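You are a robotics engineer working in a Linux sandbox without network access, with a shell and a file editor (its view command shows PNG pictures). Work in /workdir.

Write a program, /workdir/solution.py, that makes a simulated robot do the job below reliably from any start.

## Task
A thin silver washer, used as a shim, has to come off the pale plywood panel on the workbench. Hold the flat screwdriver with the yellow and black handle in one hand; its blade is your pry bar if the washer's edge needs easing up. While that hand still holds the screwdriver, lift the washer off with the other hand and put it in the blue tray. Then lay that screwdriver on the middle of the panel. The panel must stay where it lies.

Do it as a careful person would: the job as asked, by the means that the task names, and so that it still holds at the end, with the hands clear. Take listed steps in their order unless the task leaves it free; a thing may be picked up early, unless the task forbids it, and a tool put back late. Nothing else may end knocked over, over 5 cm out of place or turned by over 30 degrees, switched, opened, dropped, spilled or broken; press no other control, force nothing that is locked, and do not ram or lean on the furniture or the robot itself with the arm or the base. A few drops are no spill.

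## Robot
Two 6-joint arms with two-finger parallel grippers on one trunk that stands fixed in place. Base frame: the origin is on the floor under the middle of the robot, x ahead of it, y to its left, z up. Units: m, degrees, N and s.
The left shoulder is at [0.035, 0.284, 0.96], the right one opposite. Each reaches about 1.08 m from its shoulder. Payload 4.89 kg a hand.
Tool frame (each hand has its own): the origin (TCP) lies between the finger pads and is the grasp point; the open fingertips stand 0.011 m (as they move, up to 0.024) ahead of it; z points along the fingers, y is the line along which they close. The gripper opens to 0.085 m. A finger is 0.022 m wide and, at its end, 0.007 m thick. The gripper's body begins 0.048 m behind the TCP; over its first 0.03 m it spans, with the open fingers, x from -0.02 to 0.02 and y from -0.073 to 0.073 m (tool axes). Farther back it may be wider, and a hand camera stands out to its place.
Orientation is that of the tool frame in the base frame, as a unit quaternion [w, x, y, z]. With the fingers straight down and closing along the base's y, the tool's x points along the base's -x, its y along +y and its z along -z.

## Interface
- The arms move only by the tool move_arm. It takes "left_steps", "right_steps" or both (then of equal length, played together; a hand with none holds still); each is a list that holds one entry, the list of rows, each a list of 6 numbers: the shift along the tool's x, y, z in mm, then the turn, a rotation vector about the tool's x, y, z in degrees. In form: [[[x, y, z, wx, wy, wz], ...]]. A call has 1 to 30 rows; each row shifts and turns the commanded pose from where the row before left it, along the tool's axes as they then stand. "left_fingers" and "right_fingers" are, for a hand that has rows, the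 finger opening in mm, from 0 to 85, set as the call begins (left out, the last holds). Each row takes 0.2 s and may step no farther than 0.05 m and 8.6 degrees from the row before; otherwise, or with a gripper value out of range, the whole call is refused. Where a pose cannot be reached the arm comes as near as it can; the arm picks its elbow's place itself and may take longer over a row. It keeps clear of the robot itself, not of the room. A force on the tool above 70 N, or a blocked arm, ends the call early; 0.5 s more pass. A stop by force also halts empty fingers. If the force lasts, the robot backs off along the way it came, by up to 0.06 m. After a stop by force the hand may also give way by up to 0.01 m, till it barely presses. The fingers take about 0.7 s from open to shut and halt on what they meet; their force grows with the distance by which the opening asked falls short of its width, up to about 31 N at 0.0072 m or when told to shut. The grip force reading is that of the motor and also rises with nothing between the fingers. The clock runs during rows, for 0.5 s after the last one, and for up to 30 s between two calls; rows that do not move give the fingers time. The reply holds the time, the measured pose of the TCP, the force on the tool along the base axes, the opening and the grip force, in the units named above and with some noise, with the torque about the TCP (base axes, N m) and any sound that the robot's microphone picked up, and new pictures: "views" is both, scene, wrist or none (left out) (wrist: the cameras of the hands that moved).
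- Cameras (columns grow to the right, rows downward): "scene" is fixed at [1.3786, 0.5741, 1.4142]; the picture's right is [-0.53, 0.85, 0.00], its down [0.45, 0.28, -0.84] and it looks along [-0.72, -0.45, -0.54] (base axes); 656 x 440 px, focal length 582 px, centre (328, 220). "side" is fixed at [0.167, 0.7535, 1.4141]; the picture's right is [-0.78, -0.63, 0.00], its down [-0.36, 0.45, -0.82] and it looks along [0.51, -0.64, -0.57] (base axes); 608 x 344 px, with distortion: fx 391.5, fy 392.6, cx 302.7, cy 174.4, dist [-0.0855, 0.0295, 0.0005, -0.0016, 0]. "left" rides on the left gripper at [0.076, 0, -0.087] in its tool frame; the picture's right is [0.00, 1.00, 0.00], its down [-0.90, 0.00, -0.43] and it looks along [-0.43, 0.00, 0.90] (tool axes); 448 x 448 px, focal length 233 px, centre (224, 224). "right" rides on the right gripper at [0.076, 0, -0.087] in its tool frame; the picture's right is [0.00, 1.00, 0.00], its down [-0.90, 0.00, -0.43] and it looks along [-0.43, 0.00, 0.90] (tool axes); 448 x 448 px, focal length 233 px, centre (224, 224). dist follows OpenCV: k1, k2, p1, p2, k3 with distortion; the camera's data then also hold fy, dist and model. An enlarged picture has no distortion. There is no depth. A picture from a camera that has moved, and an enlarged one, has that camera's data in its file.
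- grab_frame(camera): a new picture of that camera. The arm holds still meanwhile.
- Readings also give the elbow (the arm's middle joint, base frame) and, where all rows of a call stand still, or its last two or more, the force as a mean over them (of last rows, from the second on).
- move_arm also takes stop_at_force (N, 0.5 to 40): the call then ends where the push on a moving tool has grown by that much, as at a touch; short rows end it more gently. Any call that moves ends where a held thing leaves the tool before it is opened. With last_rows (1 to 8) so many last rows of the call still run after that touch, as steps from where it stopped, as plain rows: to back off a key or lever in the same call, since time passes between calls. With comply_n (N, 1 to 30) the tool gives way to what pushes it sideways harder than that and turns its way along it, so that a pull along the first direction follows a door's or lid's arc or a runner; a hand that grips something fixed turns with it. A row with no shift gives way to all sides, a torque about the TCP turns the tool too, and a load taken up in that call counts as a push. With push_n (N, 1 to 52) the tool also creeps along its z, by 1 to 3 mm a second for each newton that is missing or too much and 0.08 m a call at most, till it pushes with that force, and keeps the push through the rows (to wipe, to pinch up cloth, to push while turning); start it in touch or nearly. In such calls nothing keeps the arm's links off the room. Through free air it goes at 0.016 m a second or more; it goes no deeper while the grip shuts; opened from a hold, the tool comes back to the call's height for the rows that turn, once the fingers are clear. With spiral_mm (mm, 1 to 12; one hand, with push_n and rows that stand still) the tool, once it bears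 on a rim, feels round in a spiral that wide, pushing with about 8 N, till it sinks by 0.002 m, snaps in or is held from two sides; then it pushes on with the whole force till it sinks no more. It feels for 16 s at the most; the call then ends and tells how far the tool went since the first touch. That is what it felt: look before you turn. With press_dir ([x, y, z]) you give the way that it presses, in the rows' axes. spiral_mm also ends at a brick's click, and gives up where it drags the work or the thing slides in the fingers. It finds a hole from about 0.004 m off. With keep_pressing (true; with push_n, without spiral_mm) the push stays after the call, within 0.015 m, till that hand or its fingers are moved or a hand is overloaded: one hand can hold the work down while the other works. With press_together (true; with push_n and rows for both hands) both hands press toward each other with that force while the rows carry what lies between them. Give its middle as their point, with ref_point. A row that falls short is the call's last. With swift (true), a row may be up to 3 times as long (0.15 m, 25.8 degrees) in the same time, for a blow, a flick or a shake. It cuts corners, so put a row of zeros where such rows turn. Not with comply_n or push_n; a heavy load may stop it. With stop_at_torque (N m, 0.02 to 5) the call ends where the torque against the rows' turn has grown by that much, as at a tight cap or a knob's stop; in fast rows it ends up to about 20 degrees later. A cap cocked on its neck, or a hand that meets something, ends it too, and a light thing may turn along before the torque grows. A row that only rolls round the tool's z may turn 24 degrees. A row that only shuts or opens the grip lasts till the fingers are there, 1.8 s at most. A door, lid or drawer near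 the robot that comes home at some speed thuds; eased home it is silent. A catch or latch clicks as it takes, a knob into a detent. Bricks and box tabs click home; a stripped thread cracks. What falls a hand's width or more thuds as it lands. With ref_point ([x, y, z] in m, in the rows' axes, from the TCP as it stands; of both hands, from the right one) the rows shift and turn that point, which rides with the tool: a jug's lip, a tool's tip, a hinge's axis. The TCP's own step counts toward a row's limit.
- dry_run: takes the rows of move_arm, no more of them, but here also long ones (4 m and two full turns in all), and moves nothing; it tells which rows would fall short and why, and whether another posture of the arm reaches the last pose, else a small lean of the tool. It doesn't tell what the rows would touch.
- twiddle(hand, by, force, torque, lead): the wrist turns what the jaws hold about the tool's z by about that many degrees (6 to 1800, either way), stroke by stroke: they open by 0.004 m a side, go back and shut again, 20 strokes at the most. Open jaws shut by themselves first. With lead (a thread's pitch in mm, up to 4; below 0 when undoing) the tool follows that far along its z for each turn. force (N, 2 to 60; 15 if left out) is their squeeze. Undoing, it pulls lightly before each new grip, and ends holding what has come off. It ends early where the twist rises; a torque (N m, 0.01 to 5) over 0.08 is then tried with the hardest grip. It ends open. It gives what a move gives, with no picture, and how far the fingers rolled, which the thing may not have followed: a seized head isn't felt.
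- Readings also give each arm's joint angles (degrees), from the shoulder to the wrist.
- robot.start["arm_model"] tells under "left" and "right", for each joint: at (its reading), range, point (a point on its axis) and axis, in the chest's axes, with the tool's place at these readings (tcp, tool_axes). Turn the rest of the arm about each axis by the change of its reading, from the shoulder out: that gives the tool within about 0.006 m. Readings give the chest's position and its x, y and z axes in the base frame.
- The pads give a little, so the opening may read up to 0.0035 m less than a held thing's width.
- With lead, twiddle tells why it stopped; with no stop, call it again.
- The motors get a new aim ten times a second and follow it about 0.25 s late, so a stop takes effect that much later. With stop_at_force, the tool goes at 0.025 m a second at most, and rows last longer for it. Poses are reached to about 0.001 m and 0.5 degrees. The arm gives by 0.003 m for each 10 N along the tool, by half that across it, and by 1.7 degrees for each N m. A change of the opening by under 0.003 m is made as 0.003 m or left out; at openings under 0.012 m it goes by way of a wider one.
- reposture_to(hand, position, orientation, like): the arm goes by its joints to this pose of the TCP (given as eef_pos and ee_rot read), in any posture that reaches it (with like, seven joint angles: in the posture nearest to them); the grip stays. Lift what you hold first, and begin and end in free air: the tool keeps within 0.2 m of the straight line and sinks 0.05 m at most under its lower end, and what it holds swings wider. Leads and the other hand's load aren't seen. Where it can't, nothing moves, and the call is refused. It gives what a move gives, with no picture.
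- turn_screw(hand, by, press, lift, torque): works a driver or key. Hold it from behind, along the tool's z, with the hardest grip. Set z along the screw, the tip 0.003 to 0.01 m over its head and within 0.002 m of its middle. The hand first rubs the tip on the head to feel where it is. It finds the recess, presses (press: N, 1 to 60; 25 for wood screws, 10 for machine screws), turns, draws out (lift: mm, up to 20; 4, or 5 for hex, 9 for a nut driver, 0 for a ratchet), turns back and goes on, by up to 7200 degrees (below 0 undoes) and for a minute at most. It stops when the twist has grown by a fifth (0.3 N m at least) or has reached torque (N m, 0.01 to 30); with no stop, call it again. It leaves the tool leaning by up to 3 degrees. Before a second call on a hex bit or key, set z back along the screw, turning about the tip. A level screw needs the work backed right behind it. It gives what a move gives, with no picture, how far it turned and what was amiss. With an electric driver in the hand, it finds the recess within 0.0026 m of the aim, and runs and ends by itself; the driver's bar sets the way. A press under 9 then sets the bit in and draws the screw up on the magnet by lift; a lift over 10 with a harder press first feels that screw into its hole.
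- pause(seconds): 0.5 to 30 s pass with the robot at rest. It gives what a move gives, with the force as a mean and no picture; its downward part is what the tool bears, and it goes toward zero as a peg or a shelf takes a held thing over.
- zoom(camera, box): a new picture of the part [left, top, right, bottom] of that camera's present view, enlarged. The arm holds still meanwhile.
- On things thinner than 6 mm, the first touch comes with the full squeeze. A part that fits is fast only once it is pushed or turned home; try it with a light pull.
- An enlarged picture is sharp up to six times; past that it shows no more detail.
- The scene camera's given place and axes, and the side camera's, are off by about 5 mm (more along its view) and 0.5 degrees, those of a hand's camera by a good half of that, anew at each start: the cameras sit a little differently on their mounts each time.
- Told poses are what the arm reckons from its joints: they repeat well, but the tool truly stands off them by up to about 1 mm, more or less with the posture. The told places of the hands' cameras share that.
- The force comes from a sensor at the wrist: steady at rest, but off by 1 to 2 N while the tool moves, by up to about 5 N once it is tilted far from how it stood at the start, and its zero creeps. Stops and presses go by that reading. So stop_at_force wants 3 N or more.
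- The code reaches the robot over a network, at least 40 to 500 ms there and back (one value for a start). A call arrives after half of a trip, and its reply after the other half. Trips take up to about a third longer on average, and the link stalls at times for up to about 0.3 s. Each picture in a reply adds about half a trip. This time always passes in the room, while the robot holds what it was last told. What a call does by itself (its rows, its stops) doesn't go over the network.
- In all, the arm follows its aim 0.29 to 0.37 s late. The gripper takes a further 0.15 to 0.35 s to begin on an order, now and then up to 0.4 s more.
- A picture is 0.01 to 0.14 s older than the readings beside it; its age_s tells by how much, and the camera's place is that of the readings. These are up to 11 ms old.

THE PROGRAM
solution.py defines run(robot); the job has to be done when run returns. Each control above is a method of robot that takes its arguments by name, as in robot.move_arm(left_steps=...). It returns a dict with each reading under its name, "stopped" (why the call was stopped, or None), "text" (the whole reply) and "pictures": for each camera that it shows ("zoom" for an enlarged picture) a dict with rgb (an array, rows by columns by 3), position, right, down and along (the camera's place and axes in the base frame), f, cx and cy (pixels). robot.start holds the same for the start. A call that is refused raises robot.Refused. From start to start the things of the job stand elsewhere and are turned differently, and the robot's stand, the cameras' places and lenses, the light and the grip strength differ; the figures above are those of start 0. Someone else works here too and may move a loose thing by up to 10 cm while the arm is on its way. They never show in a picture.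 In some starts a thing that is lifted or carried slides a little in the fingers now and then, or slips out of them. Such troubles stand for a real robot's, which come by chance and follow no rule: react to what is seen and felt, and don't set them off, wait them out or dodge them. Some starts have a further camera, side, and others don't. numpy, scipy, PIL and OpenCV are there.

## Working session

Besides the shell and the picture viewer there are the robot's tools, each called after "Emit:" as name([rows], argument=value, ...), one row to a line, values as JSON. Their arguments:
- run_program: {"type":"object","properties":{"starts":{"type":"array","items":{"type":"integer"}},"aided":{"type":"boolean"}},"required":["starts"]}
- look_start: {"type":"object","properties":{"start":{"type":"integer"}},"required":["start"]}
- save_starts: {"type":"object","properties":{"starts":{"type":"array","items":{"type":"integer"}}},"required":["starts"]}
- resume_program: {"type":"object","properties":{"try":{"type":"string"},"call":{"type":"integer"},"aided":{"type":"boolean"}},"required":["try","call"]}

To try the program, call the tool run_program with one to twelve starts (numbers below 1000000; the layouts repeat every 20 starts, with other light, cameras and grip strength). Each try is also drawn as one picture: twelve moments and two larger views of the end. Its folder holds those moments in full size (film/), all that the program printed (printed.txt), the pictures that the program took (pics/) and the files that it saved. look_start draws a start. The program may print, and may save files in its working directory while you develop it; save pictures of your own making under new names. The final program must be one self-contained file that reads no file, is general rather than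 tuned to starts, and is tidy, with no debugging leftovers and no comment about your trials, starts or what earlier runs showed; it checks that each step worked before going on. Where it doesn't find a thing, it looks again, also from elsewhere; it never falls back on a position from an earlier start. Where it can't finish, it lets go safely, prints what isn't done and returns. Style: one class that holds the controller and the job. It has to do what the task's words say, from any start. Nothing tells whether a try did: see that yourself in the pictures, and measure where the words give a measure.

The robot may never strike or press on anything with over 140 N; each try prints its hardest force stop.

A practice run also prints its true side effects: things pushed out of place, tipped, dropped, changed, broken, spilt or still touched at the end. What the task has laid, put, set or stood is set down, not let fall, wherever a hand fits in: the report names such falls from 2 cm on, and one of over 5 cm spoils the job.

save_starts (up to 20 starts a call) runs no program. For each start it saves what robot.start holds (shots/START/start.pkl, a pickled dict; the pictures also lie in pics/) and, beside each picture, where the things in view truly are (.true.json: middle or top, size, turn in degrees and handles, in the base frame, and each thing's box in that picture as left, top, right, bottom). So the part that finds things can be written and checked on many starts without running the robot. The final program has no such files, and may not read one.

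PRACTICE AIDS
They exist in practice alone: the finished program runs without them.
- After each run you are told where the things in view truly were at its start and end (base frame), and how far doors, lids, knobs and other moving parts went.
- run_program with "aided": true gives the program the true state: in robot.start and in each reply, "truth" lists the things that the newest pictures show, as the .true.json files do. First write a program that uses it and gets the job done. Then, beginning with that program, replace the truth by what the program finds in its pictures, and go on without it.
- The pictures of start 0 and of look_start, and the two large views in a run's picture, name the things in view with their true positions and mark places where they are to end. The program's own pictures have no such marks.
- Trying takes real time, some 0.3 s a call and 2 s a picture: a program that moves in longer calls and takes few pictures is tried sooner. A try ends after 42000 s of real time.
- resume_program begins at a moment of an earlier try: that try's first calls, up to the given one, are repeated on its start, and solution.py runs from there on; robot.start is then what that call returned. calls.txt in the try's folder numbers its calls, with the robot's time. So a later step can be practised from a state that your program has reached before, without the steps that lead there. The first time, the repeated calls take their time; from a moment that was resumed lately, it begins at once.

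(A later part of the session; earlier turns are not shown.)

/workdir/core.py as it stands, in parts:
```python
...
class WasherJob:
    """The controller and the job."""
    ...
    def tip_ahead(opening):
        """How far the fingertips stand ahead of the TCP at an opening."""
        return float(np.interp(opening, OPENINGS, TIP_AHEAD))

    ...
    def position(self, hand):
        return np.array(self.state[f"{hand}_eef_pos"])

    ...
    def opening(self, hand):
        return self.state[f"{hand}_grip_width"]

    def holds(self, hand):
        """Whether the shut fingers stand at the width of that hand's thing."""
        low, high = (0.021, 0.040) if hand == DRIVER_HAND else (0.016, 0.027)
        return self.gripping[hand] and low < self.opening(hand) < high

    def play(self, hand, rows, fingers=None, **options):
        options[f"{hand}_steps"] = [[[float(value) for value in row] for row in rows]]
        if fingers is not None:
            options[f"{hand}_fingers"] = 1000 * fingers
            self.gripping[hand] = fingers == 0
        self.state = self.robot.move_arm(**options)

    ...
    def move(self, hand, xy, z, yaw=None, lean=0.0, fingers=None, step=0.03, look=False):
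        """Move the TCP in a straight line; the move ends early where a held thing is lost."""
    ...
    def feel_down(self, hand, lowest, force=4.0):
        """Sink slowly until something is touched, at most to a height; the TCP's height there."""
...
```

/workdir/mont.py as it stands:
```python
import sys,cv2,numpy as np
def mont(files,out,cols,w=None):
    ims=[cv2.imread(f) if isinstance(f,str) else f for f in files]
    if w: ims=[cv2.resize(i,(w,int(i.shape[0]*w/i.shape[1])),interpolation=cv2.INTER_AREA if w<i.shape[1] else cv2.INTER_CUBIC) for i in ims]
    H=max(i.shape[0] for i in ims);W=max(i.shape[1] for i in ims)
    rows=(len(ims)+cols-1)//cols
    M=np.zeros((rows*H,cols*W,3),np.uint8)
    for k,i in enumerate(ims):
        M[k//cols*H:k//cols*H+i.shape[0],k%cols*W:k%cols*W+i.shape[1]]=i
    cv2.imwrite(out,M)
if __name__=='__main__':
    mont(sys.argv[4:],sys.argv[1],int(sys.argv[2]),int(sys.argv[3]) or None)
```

```bash
cd /workdir && cat hooks.py && cat exp1.py && cat lib.py && ls runs && cat runs/003_start4/calls.txt | head -60
```

```text
# ---------------- development hooks
import time as _t
_TRUTH = {}
def _note(st):
    for t in st.get("truth") or []:
        if t["name"] == "parts tray" and t["centre"][1] > 0.1: continue
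        _TRUTH[t["name"]] = t
_NAMES = {"screwdriver": "flat screwdriver", "tray": "parts tray", "panel": "plywood back blank", "washer": "washer"}
_play, _fit, _look, _bh = WasherJob.play, WasherJob.best_fit, WasherJob.look, WasherJob.bench_height
def play(self, hand, rows, fingers=None, **o):
    _play(self, hand, rows, fingers, **o); t = self.state; _note(t)
    extra = [l for l in t["text"].split("\n") if not l.startswith(("time", "left_", "right_", "chest", "left joints", "right joints", "truth"))]
    print(f"{t['time']:6.1f} {hand:5} n={len(rows):2} f={fingers} {t[hand+'_eef_pos']} yaw={self.yaw(hand):.0f} F={t[hand+'_ft_force']} wL={t['left_grip_width']} wR={t['right_grip_width']} {'TOUCH' if 'stop_at_force' in o else ''} {(t['stopped'] or '')[:110]} {str(extra)[:300] if extra and not t['stopped'] else ''}")
def look(self, camera):
    v = _look(self, camera); _note(self.state); print("   look", camera); return v
def fit(self, name, view, level, middle, half):
    s = _fit(self, name, view, level, middle, half); t = _TRUTH.get(_NAMES[name]); e = ""
    if t:
        m = 360 if name == "screwdriver" else 180
        e = f"err {((s.xy - t['centre'][:2]) * 1000).round(1)} dyaw {(s.yaw - t['yaw'] - (90 if name == 'panel' else 0) + m / 2) % m - m / 2:.1f} truth {t['centre']} tilt {t['tilt']}"
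    print(f"      fit {name} camz={view['position'][2]:.3f} lev={level:.4f} half={half[0]:.2f} {s.xy.round(4)} yaw={s.yaw:.1f} score={s.score:.2f} {e}")
    return s
def bh(self, views):
    z = _bh(self, views); print("      bench", round(z, 4), {h: ((self.mount_error[h] * 1000).round(1).tolist(), round(float(self.mount_quality[h]), 2)) for h in HANDS}); return z
WasherJob.play, WasherJob.best_fit, WasherJob.look, WasherJob.bench_height = play, fit, look, bh
def run(robot):
    _TRUTH.clear(); _note(robot.start)
    j = WasherJob(robot); j.run(); print("bench", j.bench)
import numpy as np
from scipy.spatial.transform import Rotation as Rot
DOWN=Rot.from_quat([0,1,0,0])
def down(yaw): return Rot.from_euler('z',yaw,degrees=True)*DOWN
class J:
    def __init__(s,robot):
        s.r=robot; s.st=robot.start
        s.T={t['name']:t for t in robot.start['truth']} if isinstance(robot.start['truth'],list) else None
        print(robot.start['truth'])
    def pose(s,h):
        q=s.st[h+'_ee_rot']; return np.array(s.st[h+'_eef_pos']),Rot.from_quat([q[1],q[2],q[3],q[0]])
    def go(s,h,p,R=None,fingers=None,step=0.03,extra=0,**kw):
        p0,R0=s.pose(h); R=R0 if R is None else R; p=np.array(p)
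        rv=(R0.inv()*R).as_rotvec()
        n=int(max(1,np.ceil(np.linalg.norm(p-p0)/step),np.ceil(np.degrees(np.linalg.norm(rv))/8)))
        rows=[]
        for i in range(n):
            Ri=R0*Rot.from_rotvec(rv*i/n)
            rows.append(list(Ri.inv().apply((p-p0)/n)*1000)+list(np.degrees(rv/n)))
        rows+=[[0]*6]*extra
        a={h+'_steps':[[[float(x) for x in r] for r in rows]]}
        if fingers is not None: a[h+'_fingers']=fingers
        s.st=s.r.move_arm(**a,**kw); s.log(h)
        return s.st
    def log(s,h):
        t=s.st; print(round(t['time'],1),h,t[h+'_eef_pos'],t[h+'_ee_rot'],'F',t[h+'_ft_force'],'M',t[h+'_moment'],'w',t[h+'_grip_width'],t[h+'_gripper_force'],t['stopped'])
    def fing(s,h,w,n=4,**kw):
        s.st=s.r.move_arm(**{h+'_steps':[[[0]*6]*n],h+'_fingers':w},**kw); s.log(h)
def run(robot):
    j=J(robot)
    T=j.T
    W=np.array(T['washer']['centre']); P=np.array(T['plywood back blank']['centre']); S=T['flat screwdriver']; 
    H=np.array(S['handles'][0]); yaw=S['yaw']
    y=(yaw+90)%180-90
    j.go('left',[H[0],H[1],1.0],down(0),views='wrist')
    j.go('right',[P[0],P[1]-0.05,1.12],down(0),views='wrist')
    j.go('left',[H[0],H[1],0.87],down(y),views='wrist')
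    j.go('left',[H[0],H[1],0.79],down(y),fingers=55,views='wrist')
    j.go('left',[H[0],H[1],0.776],down(y))
    j.fing('left',0,views='wrist')
    j.go('left',[H[0],H[1],0.81],down(y),views='both')
    print(j.st['text'])
    for w in (85,60,45,36,30,24,0):
        j.go('right',[P[0],P[1],0.80],down(0),fingers=w,extra=3)
        j.go('right',[P[0],P[1],0.76],down(0),step=0.002,stop_at_force=4)
        print(j.st['text'].split('\n')[0:2])
        j.st=robot.pause(seconds=0.5); j.log('right')
    j.go('right',[P[0],P[1],0.82],down(0),fingers=85)
    j.go('right',[W[0],W[1],0.88],down(0),views='wrist')
    j.go('right',[W[0],W[1],0.80],down(0),fingers=38,views='wrist')
    j.go('right',[W[0],W[1],0.77],down(0),step=0.002,stop_at_force=4,views='wrist')
    j.fing('right',0,views='wrist')
    p,_=j.pose('right')
    j.go('right',p+[0,0,0.03],down(0),step=0.005,views='both')
    robot.zoom(camera='right',box=[149,170,299,320])
    print(j.st['text'])
import json,glob,pickle,cv2,numpy as np
from scipy.spatial.transform import Rotation as Rot
from mont import mont
def start(s): return pickle.load(open(f'shots/{s}/start.pkl','rb'))
def truth(s):
    T={}
    for f in glob.glob(f'shots/{s}/pics/*.true.json'):
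        for t in json.load(open(f))['things']:
            if t['name']=='parts tray' and t['centre'][1]>0: continue
            T[t['name']]=t
    return T
def load(f):
    p=json.load(open(f.replace('.png','.json')))
    p={k:(np.array(v) if isinstance(v,list) else v) for k,v in p.items()}
    p['rgb']=cv2.imread(f)[:,:,::-1].copy(); return p
def project(p,X):
    d=X-p['position']; z=d@p['along']; z=np.maximum(z,1e-3); a=d@p['right']/z; b=d@p['down']/z
    if 'dist' in p:
        k1,k2,p1,p2,k3=p['dist']; r=a*a+b*b; g=1+r*(k1+r*(k2+r*k3))
        a,b=a*g+2*p1*a*b+p2*(r+2*a*a), b*g+p1*(r+2*b*b)+2*p2*a*b
    return p['cx']+p['f']*a, p['cy']+p.get('fy',p['f'])*b
def plan(p,z,c,half,res,yaw=0):
    xs=np.arange(-half[0],half[0],res); ys=np.arange(-half[1],half[1],res)
    A,B=np.meshgrid(xs,ys,indexing='ij'); t=np.radians(yaw)
    X=np.dstack([c[0]+A*np.cos(t)-B*np.sin(t),c[1]+A*np.sin(t)+B*np.cos(t),A*0+z])
    u,v=project(p,X)
    return cv2.remap(p['rgb'],(u-.5).astype(np.float32),(v-.5).astype(np.float32),cv2.INTER_LINEAR)
002_start0
003_start1
003_start4
1 6.2 s move_arm
2 8.3 s move_arm
3 13.6 s move_arm
4 16.0 s move_arm
5 17.4 s move_arm
6 23.0 s move_arm
7 23.9 s move_arm
8 26.3 s move_arm
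9 27.9 s move_arm
10 29.3 s move_arm
11 30.5 s move_arm
12 30.7 s grab_frame
13 35.4 s move_arm
14 38.0 s move_arm
15 39.1 s move_arm
16 41.9 s move_arm
17 44.4 s move_arm
18 45.5 s move_arm
19 47.7 s move_arm
20 49.0 s move_arm
21 51.2 s move_arm
22 53.2 s move_arm
23 55.8 s move_arm
24 56.9 s move_arm
25 59.6 s move_arm
26 62.0 s move_arm
27 63.1 s move_arm
28 65.2 s move_arm
29 66.6 s move_arm
30 68.8 s move_arm
31 70.8 s move_arm
32 73.3 s move_arm
33 74.6 s move_arm
34 77.1 s move_arm
35 79.2 s move_arm
36 81.4 s move_arm
37 82.7 s move_arm
38 85.0 s move_arm
39 86.9 s move_arm
40 90.0 s move_arm
41 91.1 s move_arm
42 93.8 s move_arm
43 96.1 s move_arm
44 98.1 s move_arm
45 104.9 s move_arm
46 106.7 s move_arm
47 111.1 s move_arm
48 113.3 s move_arm
49 114.7 s move_arm
50 117.1 s move_arm
51 121.1 s move_arm
52 124.3 s move_arm
53 131.1 s move_arm
54 132.1 s move_arm
55 133.1 s move_arm
56 136.8 s move_arm
57 139.1 s move_arm
58 140.5 s move_arm
59 142.4 s move_arm
60 144.6 s move_arm
```

```bash
cd /workdir && sed -n 305,392p core.py; grep -v "fit " runs/003_start4/printed.txt | cut -c1-230
```

```text
    def cues(self, name, rgb, seen, cell):
        """The colour cues that a thing's shape is matched against, relative to the wood around."""
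        red, green, blue = np.log(np.moveaxis(rgb, -1, 0) + 8)
        if name == "tray":
            return {"blue": np.clip((blue - red - 0.3) / 0.15, -1, 1)}
        if name == "panel":
            pale = np.maximum(green, np.median(green[seen]) - 0.3)
            return {"pale": np.tanh((pale - self.local_mean(pale, seen, 0.02 / cell)) / 0.06)}
        warmth = rgb[..., 0] - rgb[..., 2]
        wood = seen & (warmth >= np.median(warmth[seen]))
        tint = 2 * green - red - blue
        yellow = np.clip((tint - np.median(tint[wood]) - 0.12) / 0.2, 0, 1)
        dark = np.clip((np.median(red[wood]) - red - 0.3) / 0.35, 0, 1) * (1 - yellow)
        around = cv2.medianBlur(np.uint8(rgb), 2 * int(0.011 / cell) + 1)
        thin = np.clip((np.abs(rgb - around).max(-1) - 8) / 20, 0, 1)
        return {"yellow": yellow, "dark": dark, "foreign": np.maximum(yellow, dark), "thin": thin}

    def stencils(self, name, yaw, cell):
        """One weight image for each cue of a thing's shape, turned by yaw."""
        reach = int(max(np.hypot(max(-part[2], part[3]), part[4]) for part in SHAPES[name]) / cell) + 1
        x, y = np.mgrid[-reach:reach + 1, -reach:reach + 1] * cell
        cos, sin = self.heading(yaw)
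        along, across = x * cos + y * sin, np.abs(y * cos - x * sin)
        stencils = {}
        for cue, weight, start, end, half_width, *rim in SHAPES[name]:
            depth = np.minimum(np.minimum(along - start, end - along), half_width - across)
            if rim:
                depth = np.minimum(depth, rim[0] - depth)
            patch = np.clip(depth / cell + 0.5, 0, 1)
            stencils[cue] = stencils.get(cue, 0) + np.float32(weight * patch / patch.sum())
        return stencils

    def match(self, name, view, height, middle, half, cell, yaws, count=1):
        """The best few fits of a shape that lie well apart, within half of the given middle."""
        margin = len(next(iter(self.stencils(name, 0, cell).values()))) // 2
        rgb, seen, grid = self.top_down(view, height, middle, np.add(half, margin * cell), cell)
        if not seen.any():
            return []
        cues = {cue: np.float32(image * seen) for cue, image in self.cues(name, rgb, seen, cell).items()}
        scores = np.array([sum(cv2.matchTemplate(cues[cue], stencil, cv2.TM_CCORR)
                               for cue, stencil in self.stencils(name, yaw, cell).items())
                           for yaw in yaws])
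        grid = grid[margin:-margin, margin:-margin]
        spots = []
        for _ in range(count):
            turn, row, column = np.unravel_index(scores.argmax(), scores.shape)
            spots.append(Spot(grid[row, column], float(yaws[turn]), float(scores.max())))
            scores[:, np.linalg.norm(grid - spots[-1].xy, axis=-1) < 0.05] = -1
        return spots

    def match_washer(self, view, height, middle, half):
        """The disc that best stands out from its surroundings all round, be it bright or dark."""
        cell, reach, sectors = 0.001, 21, 12
        rgb, seen, grid = self.top_down(view, height, middle, np.add(half, reach * cell), cell)
        lab = cv2.cvtColor(rgb / 255, cv2.COLOR_RGB2Lab) * np.float32((1, 1.5, 1.5))
        x, y = np.mgrid[-reach:reach + 1, -reach:reach + 1] * cell
        beyond_rim = np.hypot(x, y) - WASHER_RADIUS
        sector = np.floor(np.arctan2(y, x) / (2 * np.pi) * sectors + 0.5) % sectors
        steps, clutter = [], []
        for index in range(sectors):
            zones = [np.float32((sector == index) & (beyond_rim >= low) & (beyond_rim < high))
                     for low, high in ((-0.0045, -0.0005), (0.001, 0.0045), (0.005, 0.009))]
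            ring, near, far = (cv2.filter2D(lab, -1, zone / zone.sum()) for zone in zones)
            shown = cv2.filter2D(np.float32(~seen), -1, zones[0] + zones[1]) < 0.5
            steps.append(np.linalg.norm(ring - near, axis=-1) * shown)
            clutter.append(np.linalg.norm(near - far, axis=-1) * shown)
        scores = np.sort(steps, axis=0)[1:4].mean(0) - np.median(clutter, axis=0)
        scores = cv2.GaussianBlur(scores, (0, 0), 1)[reach:-reach, reach:-reach]
        _, score, _, (column, row) = cv2.minMaxLoc(scores)
        return Spot(grid[row + reach, column + reach], 0.0, score)

    def best_fit(self, name, view, level, middle, half):
        """The likeliest place in one view of a thing that lies on a level, good or not."""
        height = level + OUTLINE_HEIGHT[name]
        if name == "washer":
            return self.match_washer(view, height, middle, half)
        if name == "screwdriver":
            cell, step = 0.004, 6
            rough = self.match("handle", view, height, middle, half, cell, np.arange(0, 360, step), 3)
            rough += [Spot(spot.xy - HANDLE_LENGTH * self.heading(spot.yaw), spot.yaw + 180, spot.score)
                      for spot in rough]
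        else:
            cell, step = (0.008, 3) if name == "panel" else (0.004, 6)
            rough = self.match(name, view, height, middle, half, cell, np.arange(0, 180, step))
        fine = [fit for spot in rough if spot.score > GOOD_SCORE[name] / 2
                for fit in self.match(name, view, height, spot.xy, (4 * cell, 4 * cell), cell / 3,
                                      spot.yaw + np.linspace(-1.5 * step, 1.5 * step, 19))]
      bench 0.7525 {'left': ([-1.1, -2.5, 2.3], 0.82), 'right': ([1.4, 4.0, -0.7], 0.81)}
   6.2 left  n= 7 f=0.085 [0.5882, 0.4529, 1.1025] yaw=-0 F=[0.2, -0.4, 0.6] wL=0.0851 wR=0.0851   
   8.3 right n= 6 f=0.085 [0.6651, -0.07, 1.1024] yaw=-0 F=[0.0, -0.1, 0.0] wL=0.0851 wR=0.0851   
      bench 0.7525 {'left': ([-1.1, -2.5, 2.3], 0.82), 'right': ([1.4, 4.0, -0.7], 0.81)}
Done: find the things
  13.6 left  n=13 f=0.085 [0.6886, 0.516, 0.8632] yaw=74 F=[-0.6, 0.3, 0.0] wL=0.0851 wR=0.0851   
  16.0 left  n= 4 f=0.05 [0.6924, 0.5126, 0.8189] yaw=76 F=[0.1, 0.2, 0.2] wL=0.0504 wR=0.0851   
  17.4 left  n= 1 f=None [0.6952, 0.5116, 0.8163] yaw=76 F=[0.1, 0.2, 0.8] wL=0.0504 wR=0.0851   
  23.0 left  n=30 f=None [0.6953, 0.5122, 0.771] yaw=76 F=[-0.1, 0.2, 0.8] wL=0.0504 wR=0.0851 TOUCH stopped in row 25 (left hand): the force on the tool changed by as much as was asked; the commanded pose now l 
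  23.9 left  n= 1 f=None [0.6951, 0.5121, 0.7759] yaw=76 F=[0.4, 0.2, 0.5] wL=0.0504 wR=0.0851   
  26.3 left  n= 5 f=0 [0.695, 0.5122, 0.776] yaw=76 F=[0.6, 0.3, 0.2] wL=0.0339 wR=0.0851   
  27.9 left  n= 4 f=None [0.695, 0.5118, 0.8135] yaw=76 F=[0.3, 0.0, -1.3] wL=0.0339 wR=0.0851   
  29.3 left  n= 3 f=None [0.7278, 0.5002, 0.8129] yaw=76 F=[0.3, 0.8, -1.0] wL=0.0339 wR=0.0851   
  30.5 left  n= 2 f=None [0.7278, 0.5004, 0.8134] yaw=90 F=[0.0, 0.6, -1.1] wL=0.0339 wR=0.0851   
Done: pick up the screwdriver
   look right
  35.4 right n=13 f=0.085 [0.7618, 0.1306, 0.8714] yaw=0 F=[0.2, 0.2, 0.5] wL=0.0336 wR=0.0851   
  38.0 right n= 5 f=0.038 [0.7626, 0.1313, 0.8023] yaw=0 F=[0.1, 0.1, 0.2] wL=0.0336 wR=0.0376   
  39.1 right n= 1 f=None [0.7621, 0.1299, 0.7971] yaw=-0 F=[0.0, 0.2, 0.5] wL=0.0336 wR=0.0376   
  41.9 right n=20 f=None [0.7623, 0.1297, 0.784] yaw=-0 F=[0.0, -0.1, 1.2] wL=0.0336 wR=0.0376 TOUCH stopped in row 10 (right hand): the force on the tool changed by as much as was asked; the commanded pose now  
  44.4 right n= 5 f=0 [0.762, 0.1299, 0.7853] yaw=-0 F=[0.3, 0.1, 3.8] wL=0.0336 wR=0.0237   
  45.5 right n= 6 f=None [0.7621, 0.1296, 0.7944] yaw=-0 F=[0.1, 0.0, 0.1] wL=0.0336 wR=0.0  stopped in row 3 (right hand): the held thing left the tool; the commanded pose is now the measured one 
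  47.7 right n= 5 f=0.014 [0.7621, 0.1296, 0.7943] yaw=-0 F=[0.2, 0.0, 0.3] wL=0.0336 wR=0.0141   
  49.0 right n= 3 f=None [0.7621, 0.1297, 0.8339] yaw=-0 F=[0.2, -0.1, -0.4] wL=0.0336 wR=0.0141   
  51.2 right n= 4 f=0.085 [0.7622, 0.1295, 0.8805] yaw=-0 F=[-0.1, 0.2, -0.1] wL=0.0336 wR=0.0851   
  53.2 right n= 4 f=0.085 [0.763, 0.1208, 0.8719] yaw=-0 F=[0.1, 0.2, 0.6] wL=0.0336 wR=0.0851   
  55.8 right n= 5 f=0.038 [0.7625, 0.1207, 0.8017] yaw=0 F=[0.2, -0.2, 0.6] wL=0.0336 wR=0.0376   
  56.9 right n= 1 f=None [0.7631, 0.1203, 0.7982] yaw=-0 F=[0.3, 0.2, 0.4] wL=0.0336 wR=0.0376   
  59.6 right n=20 f=None [0.7634, 0.1205, 0.7838] yaw=-0 F=[-0.9, 0.3, 3.6] wL=0.0336 wR=0.0376 TOUCH stopped in row 10 (right hand): the force on the tool changed by as much as was asked; the commanded pose now  
  62.0 right n= 5 f=0 [0.7634, 0.1205, 0.7855] yaw=-0 F=[-0.6, -0.4, 4.2] wL=0.0336 wR=0.0237   
  63.1 right n= 6 f=None [0.7635, 0.1208, 0.7932] yaw=-0 F=[0.0, -0.2, 0.2] wL=0.0336 wR=0.0  stopped in row 3 (right hand): the held thing left the tool; the commanded pose is now the measured one 
  65.2 right n= 5 f=0.014 [0.7636, 0.1207, 0.7932] yaw=-0 F=[-0.2, -0.1, 0.0] wL=0.0336 wR=0.0141   
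  66.6 right n= 3 f=None [0.7633, 0.1208, 0.8328] yaw=-0 F=[0.3, -0.3, 0.0] wL=0.0336 wR=0.0141   
  68.8 right n= 4 f=0.085 [0.7635, 0.1203, 0.8808] yaw=-0 F=[0.1, 0.3, 0.0] wL=0.0336 wR=0.0851   
  70.8 right n= 4 f=0.085 [0.7632, 0.1219, 0.871] yaw=-0 F=[0.1, 0.2, 0.6] wL=0.0336 wR=0.0851   
  73.3 right n= 5 f=0.038 [0.7629, 0.1219, 0.8019] yaw=0 F=[0.3, 0.1, 0.3] wL=0.0336 wR=0.0376   
  74.6 right n= 1 f=None [0.7635, 0.1221, 0.7978] yaw=-0 F=[0.3, 0.1, 0.1] wL=0.0336 wR=0.0376   
  77.1 right n=20 f=None [0.7634, 0.1224, 0.7839] yaw=-0 F=[-0.7, -0.3, 1.8] wL=0.0336 wR=0.0376 TOUCH stopped in row 9 (right hand): the force on the tool changed by as much as was asked; the commanded pose now l 
  79.2 right n= 5 f=0 [0.7638, 0.1217, 0.7875] yaw=-0 F=[-0.5, -0.1, 2.7] wL=0.0336 wR=0.0  stopped in row 3 (right hand): the held thing left the tool; the commanded pose is now the measured one 
  81.4 right n= 5 f=0.014 [0.7638, 0.1218, 0.7878] yaw=-0 F=[-0.2, -0.1, 1.3] wL=0.0336 wR=0.0141   
  82.7 right n= 3 f=None [0.7642, 0.1219, 0.8269] yaw=-0 F=[0.0, 0.0, -0.3] wL=0.0336 wR=0.0141   
  85.0 right n= 4 f=0.085 [0.7637, 0.1215, 0.8811] yaw=-0 F=[-0.2, 0.0, 0.5] wL=0.0336 wR=0.0851   
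  86.9 right n= 4 f=0.085 [0.7651, 0.1349, 0.8708] yaw=-0 F=[0.1, -0.2, 0.2] wL=0.0336 wR=0.0851   
  90.0 right n= 5 f=0.038 [0.7655, 0.1351, 0.8022] yaw=0 F=[0.2, -0.1, 0.4] wL=0.0336 wR=0.0381   
  91.1 right n= 1 f=None [0.7655, 0.1352, 0.7978] yaw=-0 F=[-0.1, -0.2, 0.5] wL=0.0336 wR=0.0381   
  93.8 right n=20 f=None [0.7653, 0.1349, 0.7839] yaw=-0 F=[0.2, -0.2, 0.5] wL=0.0336 wR=0.0381 TOUCH stopped in row 10 (right hand): the force on the tool changed by as much as was asked; the commanded pose now  
  96.1 right n= 5 f=0 [0.7655, 0.135, 0.785] yaw=-0 F=[-0.3, -0.2, 2.5] wL=0.0336 wR=0.0237   
  98.1 right n= 6 f=None [0.7654, 0.1352, 0.8109] yaw=-0 F=[0.0, 0.0, -0.2] wL=0.0336 wR=0.0237   
 104.9 right n=30 f=None [0.6721, -0.3044, 0.8105] yaw=-0 F=[-0.5, 0.2, 0.1] wL=0.0336 wR=0.0237   
 106.7 right n= 5 f=None [0.6613, -0.3478, 0.8121] yaw=-0 F=[-0.1, 0.0, 0.0] wL=0.0336 wR=0.0237   
 111.1 right n=23 f=None [0.6616, -0.3478, 0.7793] yaw=-0 F=[-0.4, 0.1, 1.6] wL=0.0336 wR=0.0237 TOUCH stopped in row 18 (right hand): the force on the tool changed by as much as was asked; the commanded pose now  
 113.3 right n= 5 f=0.0377 [0.6616, -0.3478, 0.7793] yaw=-0 F=[0.0, -0.1, 0.4] wL=0.0336 wR=0.0371   
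 114.7 right n= 3 f=None [0.6607, -0.3483, 0.8198] yaw=-0 F=[-0.1, -0.3, 0.0] wL=0.0336 wR=0.0376   
 117.1 right n= 5 f=0.085 [0.6611, -0.3474, 0.8799] yaw=-0 F=[-0.2, 0.3, 0.1] wL=0.0336 wR=0.0851   
Done: put the washer in the tray
 121.1 right n=14 f=0.085 [0.6562, -0.0633, 1.1] yaw=0 F=[-0.1, -0.3, 0.3] wL=0.0336 wR=0.0851   
 124.3 right n=11 f=None [0.5766, -0.3656, 1.1015] yaw=-0 F=[0.0, 0.1, 0.5] wL=0.0336 wR=0.0851   
 131.1 left  n=30 f=None [0.7557, 0.06, 0.8129] yaw=90 F=[-0.1, 1.2, -0.7] wL=0.0336 wR=0.0851   
 132.1 left  n= 1 f=None [0.7571, 0.0447, 0.8127] yaw=90 F=[-0.4, 0.8, -0.8] wL=0.0336 wR=0.0851   
 133.1 left  n= 1 f=None [0.7579, 0.0455, 0.8143] yaw=90 F=[-0.2, 0.4, -1.1] wL=0.0336 wR=0.0851   
 136.8 left  n=26 f=None [0.7574, 0.0454, 0.7876] yaw=90 F=[-0.2, -0.2, 0.0] wL=0.0336 wR=0.0851 TOUCH stopped in row 15 (left hand): the force on the tool changed by as much as was asked; the commanded pose now l 
 139.1 left  n= 5 f=0.047599999999999996 [0.7573, 0.0454, 0.7876] yaw=90 F=[-0.2, 0.0, -0.5] wL=0.0472 wR=0.0851   
 140.5 left  n= 3 f=None [0.7577, 0.0453, 0.8278] yaw=90 F=[-0.2, 0.0, -0.8] wL=0.0477 wR=0.0851   
 142.4 left  n= 5 f=0.085 [0.757, 0.0453, 0.8902] yaw=90 F=[0.3, 0.1, -0.3] wL=0.0851 wR=0.0851   
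Done: lay the screwdriver on the middle of the panel
 144.6 left  n= 3 f=None [0.7571, 0.0455, 0.95] yaw=90 F=[0.3, 0.5, -0.5] wL=0.0851 wR=0.0851   
 145.6 right n= 1 f=None [0.5768, -0.3653, 1.1014] yaw=-0 F=[0.1, -0.2, -0.1] wL=0.0851 wR=0.0851   
bench 0.7503444444444445
```

```bash
cd /workdir && cat > exp2.py <<'EOF'

def truth_of(st, name):
    for t in st.get("truth") or []:
        if t["name"] == name:
            return t

def trial(j, W, opening, back, close, push=None, dx=0.0, dy=0.0):
    h = "right"
    xy = W[:2] + (dx, dy)
    j.move(h, xy, 0.761 + j.tip_ahead(opening) + 0.010, 0.0, fingers=opening)
    z0 = j.feel_down(h, 0.77)
    f0 = j.state["right_ft_force"][2]
    if back:
        j.play(h, [[0, 0, -back, 0, 0, 0], [0] * 6])
    z1 = j.position(h)[2]; f1 = j.state["right_ft_force"][2]
    kw = {"push_n": push} if push else {}
    j.play(h, [np.zeros(6)] * 6, close, **kw)
    j.gripping[h] = True
    z2 = j.position(h)[2]; f2 = j.state["right_ft_force"][2]; w2 = j.opening(h); g2 = j.state["right_gripper_force"]
    res = "closeFAIL"
    if j.holds(h):
        j.play(h, [[0, 0, -5, 0, 0, 0]] * 5 + [[0, 10, 0, 0, 0, 0]] * 2 + [[0, -10, 0, 0, 0, 0]] * 2)
        res = "liftFAIL z=%.4f" % j.position(h)[2]
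        if j.holds(h) and j.opening(h) > 0.0225:
            v = j.robot.grab_frame(camera="right"); t = truth_of(v, "washer")
            res = f"OK w={j.opening(h)} below tcp {j.position(h)[2] - t['centre'][2]:.4f} tilt {t['tilt']}" if t else "OK"
            j.feel_down(h, 0.77)
    j.play(h, [np.zeros(6)] * 4, 0.04)
    j.play(h, [[0, 0, -20, 0, 0, 0]] * 2, views="wrist")
    t = truth_of(j.state, "washer")
    if t is None:
        t = truth_of(j.robot.grab_frame(camera="scene"), "washer")
    W2 = np.array(t["centre"])
    print(f"open={opening} back={back} close={close} push={push} d=({dx},{dy}) touch z={z0:.4f} F={f0} | z={z1:.4f} F={f1} | closed z={z2:.4f} F={f2} w={w2} g={g2} -> {res} moved {((W2 - W) * 1000).round(1)}")
    return W2

def run(robot):
    j = WasherJob(robot)
    t = truth_of(robot.start, "washer"); print(t)
    W = np.array(t["centre"])
    j.move("right", W[:2], 0.86, 0.0)
    for rep in range(3):
        for args in PLAN:
            W = trial(j, W, *args)
PLAN = [(0.038, 0, 0), (0.031, 0, 0), (0.031, 0, 0.020), (0.031, 0, 0.022), (0.038, 0, 0, 8), (0.031, -1.5, 0), (0.031, 0.7, 0), (0.031, -1.5, 0.021)]
EOF
cat core.py exp2.py > solution.py
```

```text
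(no output)
```

Emit:
run_program(starts=[4,1], aided=true)

```text
start 4: the program ran to its end; ended at 379 s after 191 calls; force stops 0; side effects: none; picture: runs/004_start4/film.png
truly, at the start (base frame, m): flat screwdriver middle [0.679, 0.454, 0.765], turned -104.0 degrees; washer middle [0.764, 0.13, 0.762], turned -7.0 degrees; parts tray middle [0.675, -0.353, 0.763], turned 0.0 degrees; plywood back blank middle [0.76, -0.015, 0.755], turned 0.0 degrees; long screw middle [0.903, 0.398, 0.759], turned 27.0 degrees; spray bottle trigger middle [0.873, -0.35, 0.975], turned to -0.0 degrees (shut 0.0, open 20.0); castor middle [0.911, 0.272, 0.776], turned 80.0 degrees; long screw middle [0.914, 0.438, 0.759], turned 121.0 degrees; short screw middle [0.905, 0.48, 0.759], turned -50.0 degrees; parts tray middle [0.925, 0.44, 0.763], turned 90.0 degrees; third swivel hood of the base middle [0.937, 0.278, 0.776], turned to -0.0 degrees (shut 0.0, open 360.0); long screw middle [0.947, 0.398, 0.759], turned 74.0 degrees; long screw middle [0.95, 0.444, 0.759], turned 168.0 degrees; third twin wheel of the base middle [0.956, 0.282, 0.776], turned to 0.0 degrees (shut 0.0, open 360.0); short screw middle [0.939, 0.477, 0.759], turned -3.0 degrees
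truly, at the end (base frame, m): flat screwdriver middle [0.679, 0.454, 0.765], turned -104.0 degrees; washer middle [0.763, 0.101, 0.762], turned -15.0 degrees; parts tray middle [0.675, -0.353, 0.763], turned 0.0 degrees; plywood back blank middle [0.76, -0.015, 0.755], turned 0.0 degrees; spares drawer middle [0.785, 0.09, 0.625], slid to 0.0 (shut 0.0, open 0.36); castor middle [0.911, 0.272, 0.776], turned 80.0 degrees; third swivel hood of the base middle [0.937, 0.278, 0.776], turned to -0.0 degrees (shut 0.0, open 360.0); third twin wheel of the base middle [0.956, 0.282, 0.776], turned to 0.0 degrees (shut 0.0, open 360.0); castor middle [1.031, 0.258, 0.776], turned 100.0 degrees; long screw middle [0.903, 0.398, 0.759], turned 27.0 degrees; fourth swivel hood of the base middle [1.053, 0.274, 0.776], turned to -0.0 degrees (shut 0.0, open 360.0); long screw middle [0.947, 0.398, 0.759], turned 74.0 degrees; fourth twin wheel of the base middle [1.07, 0.284, 0.776], turned to 0.0 degrees (shut 0.0, open 360.0); long screw middle [0.914, 0.438, 0.759], turned 121.0 degrees; parts tray middle [0.925, 0.44, 0.763], turned 90.0 degrees; short screw middle [0.905, 0.48, 0.759], turned -50.0 degrees
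truly, parts that move: spray bottle trigger turns from 0 (shut) to 20 (open) degrees: -0 at the start, -0 to -0 on the way, -0 at the end; third swivel hood of the base turns from 0 (shut) to 360 (open) degrees: -0 at the start, -0 to -0 on the way, -0 at the end; third twin wheel of the base turns from 0 (shut) to 360 (open) degrees: 0 at the start, 0 to 0 on the way, 0 at the end; spares drawer slides from 0 (shut) to 360 (open) mm: 0 at the start, 0 to 0 on the way, 0 at the end; fourth swivel hood of the base turns from 0 (shut) to 360 (open) degrees: -0 at the start, -0 to -0 on the way, -0 at the end; fourth twin wheel of the base turns from 0 (shut) to 360 (open) degrees: 0 at the start, 0 to 0 on the way, 0 at the end
5 F=0.4 | z=0.7845 F=0.4 | closed z=0.7850 F=3.1 w=0.0232 g=20.1 -> OK w=0.0232 below tcp 0.0228 tilt 0 moved [1. 0. 0.]
open=0.031 back=0 close=0.022 push=None d=(0.0,0.0) touch z=0.7846 F=0.4 | z=0.7846 F=0.4 | closed z=0.7851 F=1.8 w=0.0232 g=4.8 -> OK w=0.0232 below tcp 0.0236 tilt 0 moved [-1.  0.  0.]
open=0.038 back=0 close=0 push=8 d=(0.0,0.0) touch z=0.7841 F=1.6 | z=0.7841 F=1.6 | closed z=0.7849 F=7.4 w=0.0232 g=34.0 -> OK w=0.0232 below tcp 0.0233 tilt 0 moved [0. 0. 0.]
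open=0.031 back=-1.5 close=0 push=None d=(0.0,0.0) touch z=0.7846 F=0.7 | z=0.7845 F=4.5 | closed z=0.7849 F=4.5 w=0.0232 g=34.6 -> OK w=0.0232 below tcp 0.0224 tilt 0 moved [0. 0. 0.]
open=0.031 back=0.7 close=0 push=None d=(0.0,0.0) touch z=0.7845 F=0.5 | z=0.7845 F=0.7 | closed z=0.7875 F=5.3 w=0.0 g=23.8 -> closeFAIL moved [ 1. -5.  0.]
open=0.031 back=-1.5 close=0.021 push=None d=(0.0,0.0) touch z=0.7846 F=2.5 | z=0.7845 F=4.2 | closed z=0.7851 F=4.8 w=0.0232 g=19.2 -> OK w=0.0232 below tcp 0.0231 tilt 0 moved [0. 0. 0.]
open=0.038 back=0 close=0 push=None d=(0.0,0.0) touch z=0.7839 F=1.1 | z=0.7839 F=1.1 | closed z=0.7851 F=3.0 w=0.0232 g=33.6 -> OK w=0.0232 below tcp 0.0230 tilt 1 moved [-1.  0.  0.]
open=0.031 back=0 close=0 push=None d=(0.0,0.0) touch z=0.7846 F=0.5 | z=0.7846 F=0.5 | closed z=0.7852 F=7.1 w=0.0232 g=33.7 -> OK w=0.0232 below tcp 0.0226 tilt 0 moved [0. 0. 0.]
open=0.031 back=0 close=0.02 push=None d=(0.0,0.0) touch z=0.7845 F=0.7 | z=0.7845 F=0.7 | closed z=0.7850 F=2.9 w=0.0232 g=19.3 -> OK w=0.0232 below tcp 0.0221 tilt 0 moved [0. 0. 0.]
open=0.031 back=0 close=0.022 push=None d=(0.0,0.0) touch z=0.7844 F=0.4 | z=0.7844 F=0.4 | closed z=0.7849 F=1.1 w=0.0232 g=4.4 -> OK w=0.0232 below tcp 0.0224 tilt 0 moved [0. 0. 0.]
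open=0.038 back=0 close=0 push=8 d=(0.0,0.0) touch z=0.7837 F=0.6 | z=0.7837 F=0.6 | closed z=0.7848 F=7.7 w=0.0232 g=34.1 -> OK w=0.0232 below tcp 0.0224 tilt 0 moved [0. 0. 0.]
open=0.031 back=-1.5 close=0 push=None d=(0.0,0.0) touch z=0.7846 F=0.0 | z=0.7845 F=3.5 | closed z=0.7851 F=5.5 w=0.0232 g=33.7 -> OK w=0.0232 below tcp 0.0223 tilt 0 moved [-1. -1.  0.]
open=0.031 back=0.7 close=0 push=None d=(0.0,0.0) touch z=0.7847 F=1.3 | z=0.7847 F=0.5 | closed z=0.7851 F=0.1 w=0.0232 g=33.3 -> OK w=0.0232 below tcp 0.0225 tilt 0 moved [0. 0. 0.]
open=0.031 back=-1.5 close=0.021 push=None d=(0.0,0.0) touch z=0.7844 F=0.8 | z=0.7844 F=2.7 | closed z=0.7850 F=4.6 w=0.0232 g=19.5 -> OK w=0.0232 below tcp 0.0229 tilt 0 moved [ 0. -1.  0.]

start 1: the program ran to its end; ended at 391 s after 190 calls; force stops 0; side effects: none; picture: runs/004_start1/film.png
truly, at the start (base frame, m): flat screwdriver middle [0.76, 0.482, 0.765], turned -14.0 degrees; washer middle [0.863, -0.201, 0.762], turned -138.0 degrees; parts tray middle [0.814, -0.366, 0.763], turned 161.0 degrees; plywood back blank middle [0.81, -0.015, 0.755], turned 0.0 degrees; spray bottle trigger middle [0.923, -0.35, 0.975], turned to -0.0 degrees (shut 0.0, open 20.0); spray bottle middle [0.96, -0.35, 0.885], turned 0.0 degrees
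truly, at the end (base frame, m): flat screwdriver middle [0.76, 0.482, 0.765], turned -14.0 degrees; washer middle [0.863, -0.174, 0.762], turned -135.0 degrees; parts tray middle [0.814, -0.366, 0.763], turned 161.0 degrees; plywood back blank middle [0.81, -0.015, 0.755], turned 0.0 degrees; spray bottle middle [0.96, -0.35, 0.885], turned 0.0 degrees; spray bottle trigger middle [0.923, -0.35, 0.975], turned to -0.0 degrees (shut 0.0, open 20.0); spares drawer middle [0.835, 0.09, 0.625], slid to 0.0 (shut 0.0, open 0.36); five-star base middle [1.305, -0.08, 0.789], turned 0.0 degrees
truly, parts that move: spray bottle trigger turns from 0 (shut) to 20 (open) degrees: -0 at the start, -0 to -0 on the way, -0 at the end; spares drawer slides from 0 (shut) to 360 (open) mm: 0 at the start, 0 to 0 on the way, 0 at the end
ush=None d=(0.0,0.0) touch z=0.7841 F=0.1 | z=0.7841 F=0.1 | closed z=0.7846 F=2.8 w=0.0232 g=18.4 -> liftFAIL z=0.8086 moved [ 0. 16.  0.]
open=0.031 back=0 close=0.022 push=None d=(0.0,0.0) touch z=0.7840 F=0.2 | z=0.7840 F=0.2 | closed z=0.7845 F=5.0 w=0.0232 g=4.4 -> OK w=0.0232 below tcp 0.0228 tilt 0 moved [-1.  1.  0.]
open=0.038 back=0 close=0 push=8 d=(0.0,0.0) touch z=0.7836 F=0.3 | z=0.7836 F=0.3 | closed z=0.7845 F=7.6 w=0.0232 g=37.7 -> OK w=0.0232 below tcp 0.0226 tilt 0 moved [0. 0. 0.]
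open=0.031 back=-1.5 close=0 push=None d=(0.0,0.0) touch z=0.7842 F=0.7 | z=0.7842 F=2.7 | closed z=0.7847 F=4.8 w=0.0232 g=38.2 -> OK w=0.0232 below tcp 0.0224 tilt 0 moved [0. 0. 0.]
open=0.031 back=0.7 close=0 push=None d=(0.0,0.0) touch z=0.7841 F=0.6 | z=0.7841 F=0.3 | closed z=0.7848 F=0.1 w=0.0232 g=37.9 -> liftFAIL z=0.8101 moved [0. 1. 0.]
open=0.031 back=-1.5 close=0.021 push=None d=(0.0,0.0) touch z=0.7840 F=4.3 | z=0.7840 F=4.9 | closed z=0.7845 F=7.0 w=0.0232 g=17.9 -> OK w=0.0232 below tcp 0.0226 tilt 0 moved [0. 0. 0.]
open=0.038 back=0 close=0 push=None d=(0.0,0.0) touch z=0.7834 F=1.1 | z=0.7834 F=1.1 | closed z=0.7847 F=2.8 w=0.0232 g=38.1 -> OK w=0.0232 below tcp 0.0225 tilt 0 moved [0. 0. 0.]
open=0.031 back=0 close=0 push=None d=(0.0,0.0) touch z=0.7842 F=0.6 | z=0.7842 F=0.6 | closed z=0.7846 F=1.7 w=0.0232 g=38.3 -> OK w=0.0232 below tcp 0.0227 tilt 0 moved [0. 0. 0.]
open=0.031 back=0 close=0.02 push=None d=(0.0,0.0) touch z=0.7841 F=0.4 | z=0.7841 F=0.4 | closed z=0.7846 F=3.0 w=0.0232 g=18.8 -> OK w=0.0232 below tcp 0.0220 tilt 0 moved [0. 0. 0.]
open=0.031 back=0 close=0.022 push=None d=(0.0,0.0) touch z=0.7840 F=0.1 | z=0.7840 F=0.1 | closed z=0.7847 F=0.2 w=0.0232 g=5.1 -> OK w=0.0232 below tcp 0.0220 tilt 0 moved [0. 0. 0.]
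open=0.038 back=0 close=0 push=8 d=(0.0,0.0) touch z=0.7835 F=0.4 | z=0.7835 F=0.4 | closed z=0.7845 F=7.5 w=0.0232 g=37.7 -> OK w=0.0232 below tcp 0.0227 tilt 0 moved [0. 0. 0.]
open=0.031 back=-1.5 close=0 push=None d=(0.0,0.0) touch z=0.7840 F=0.5 | z=0.7839 F=4.0 | closed z=0.7845 F=4.5 w=0.0232 g=37.5 -> OK w=0.0232 below tcp 0.0224 tilt 1 moved [0. 0. 0.]
open=0.031 back=0.7 close=0 push=None d=(0.0,0.0) touch z=0.7842 F=0.2 | z=0.7842 F=1.2 | closed z=0.7848 F=0.0 w=0.0232 g=37.6 -> OK w=0.0232 below tcp 0.0221 tilt 0 moved [1. 3. 0.]
open=0.031 back=-1.5 close=0.021 push=None d=(0.0,0.0) touch z=0.7840 F=0.1 | z=0.7840 F=1.2 | closed z=0.7845 F=5.0 w=0.0232 g=17.6 -> liftFAIL z=0.8076 moved [0. 0. 0.]
```

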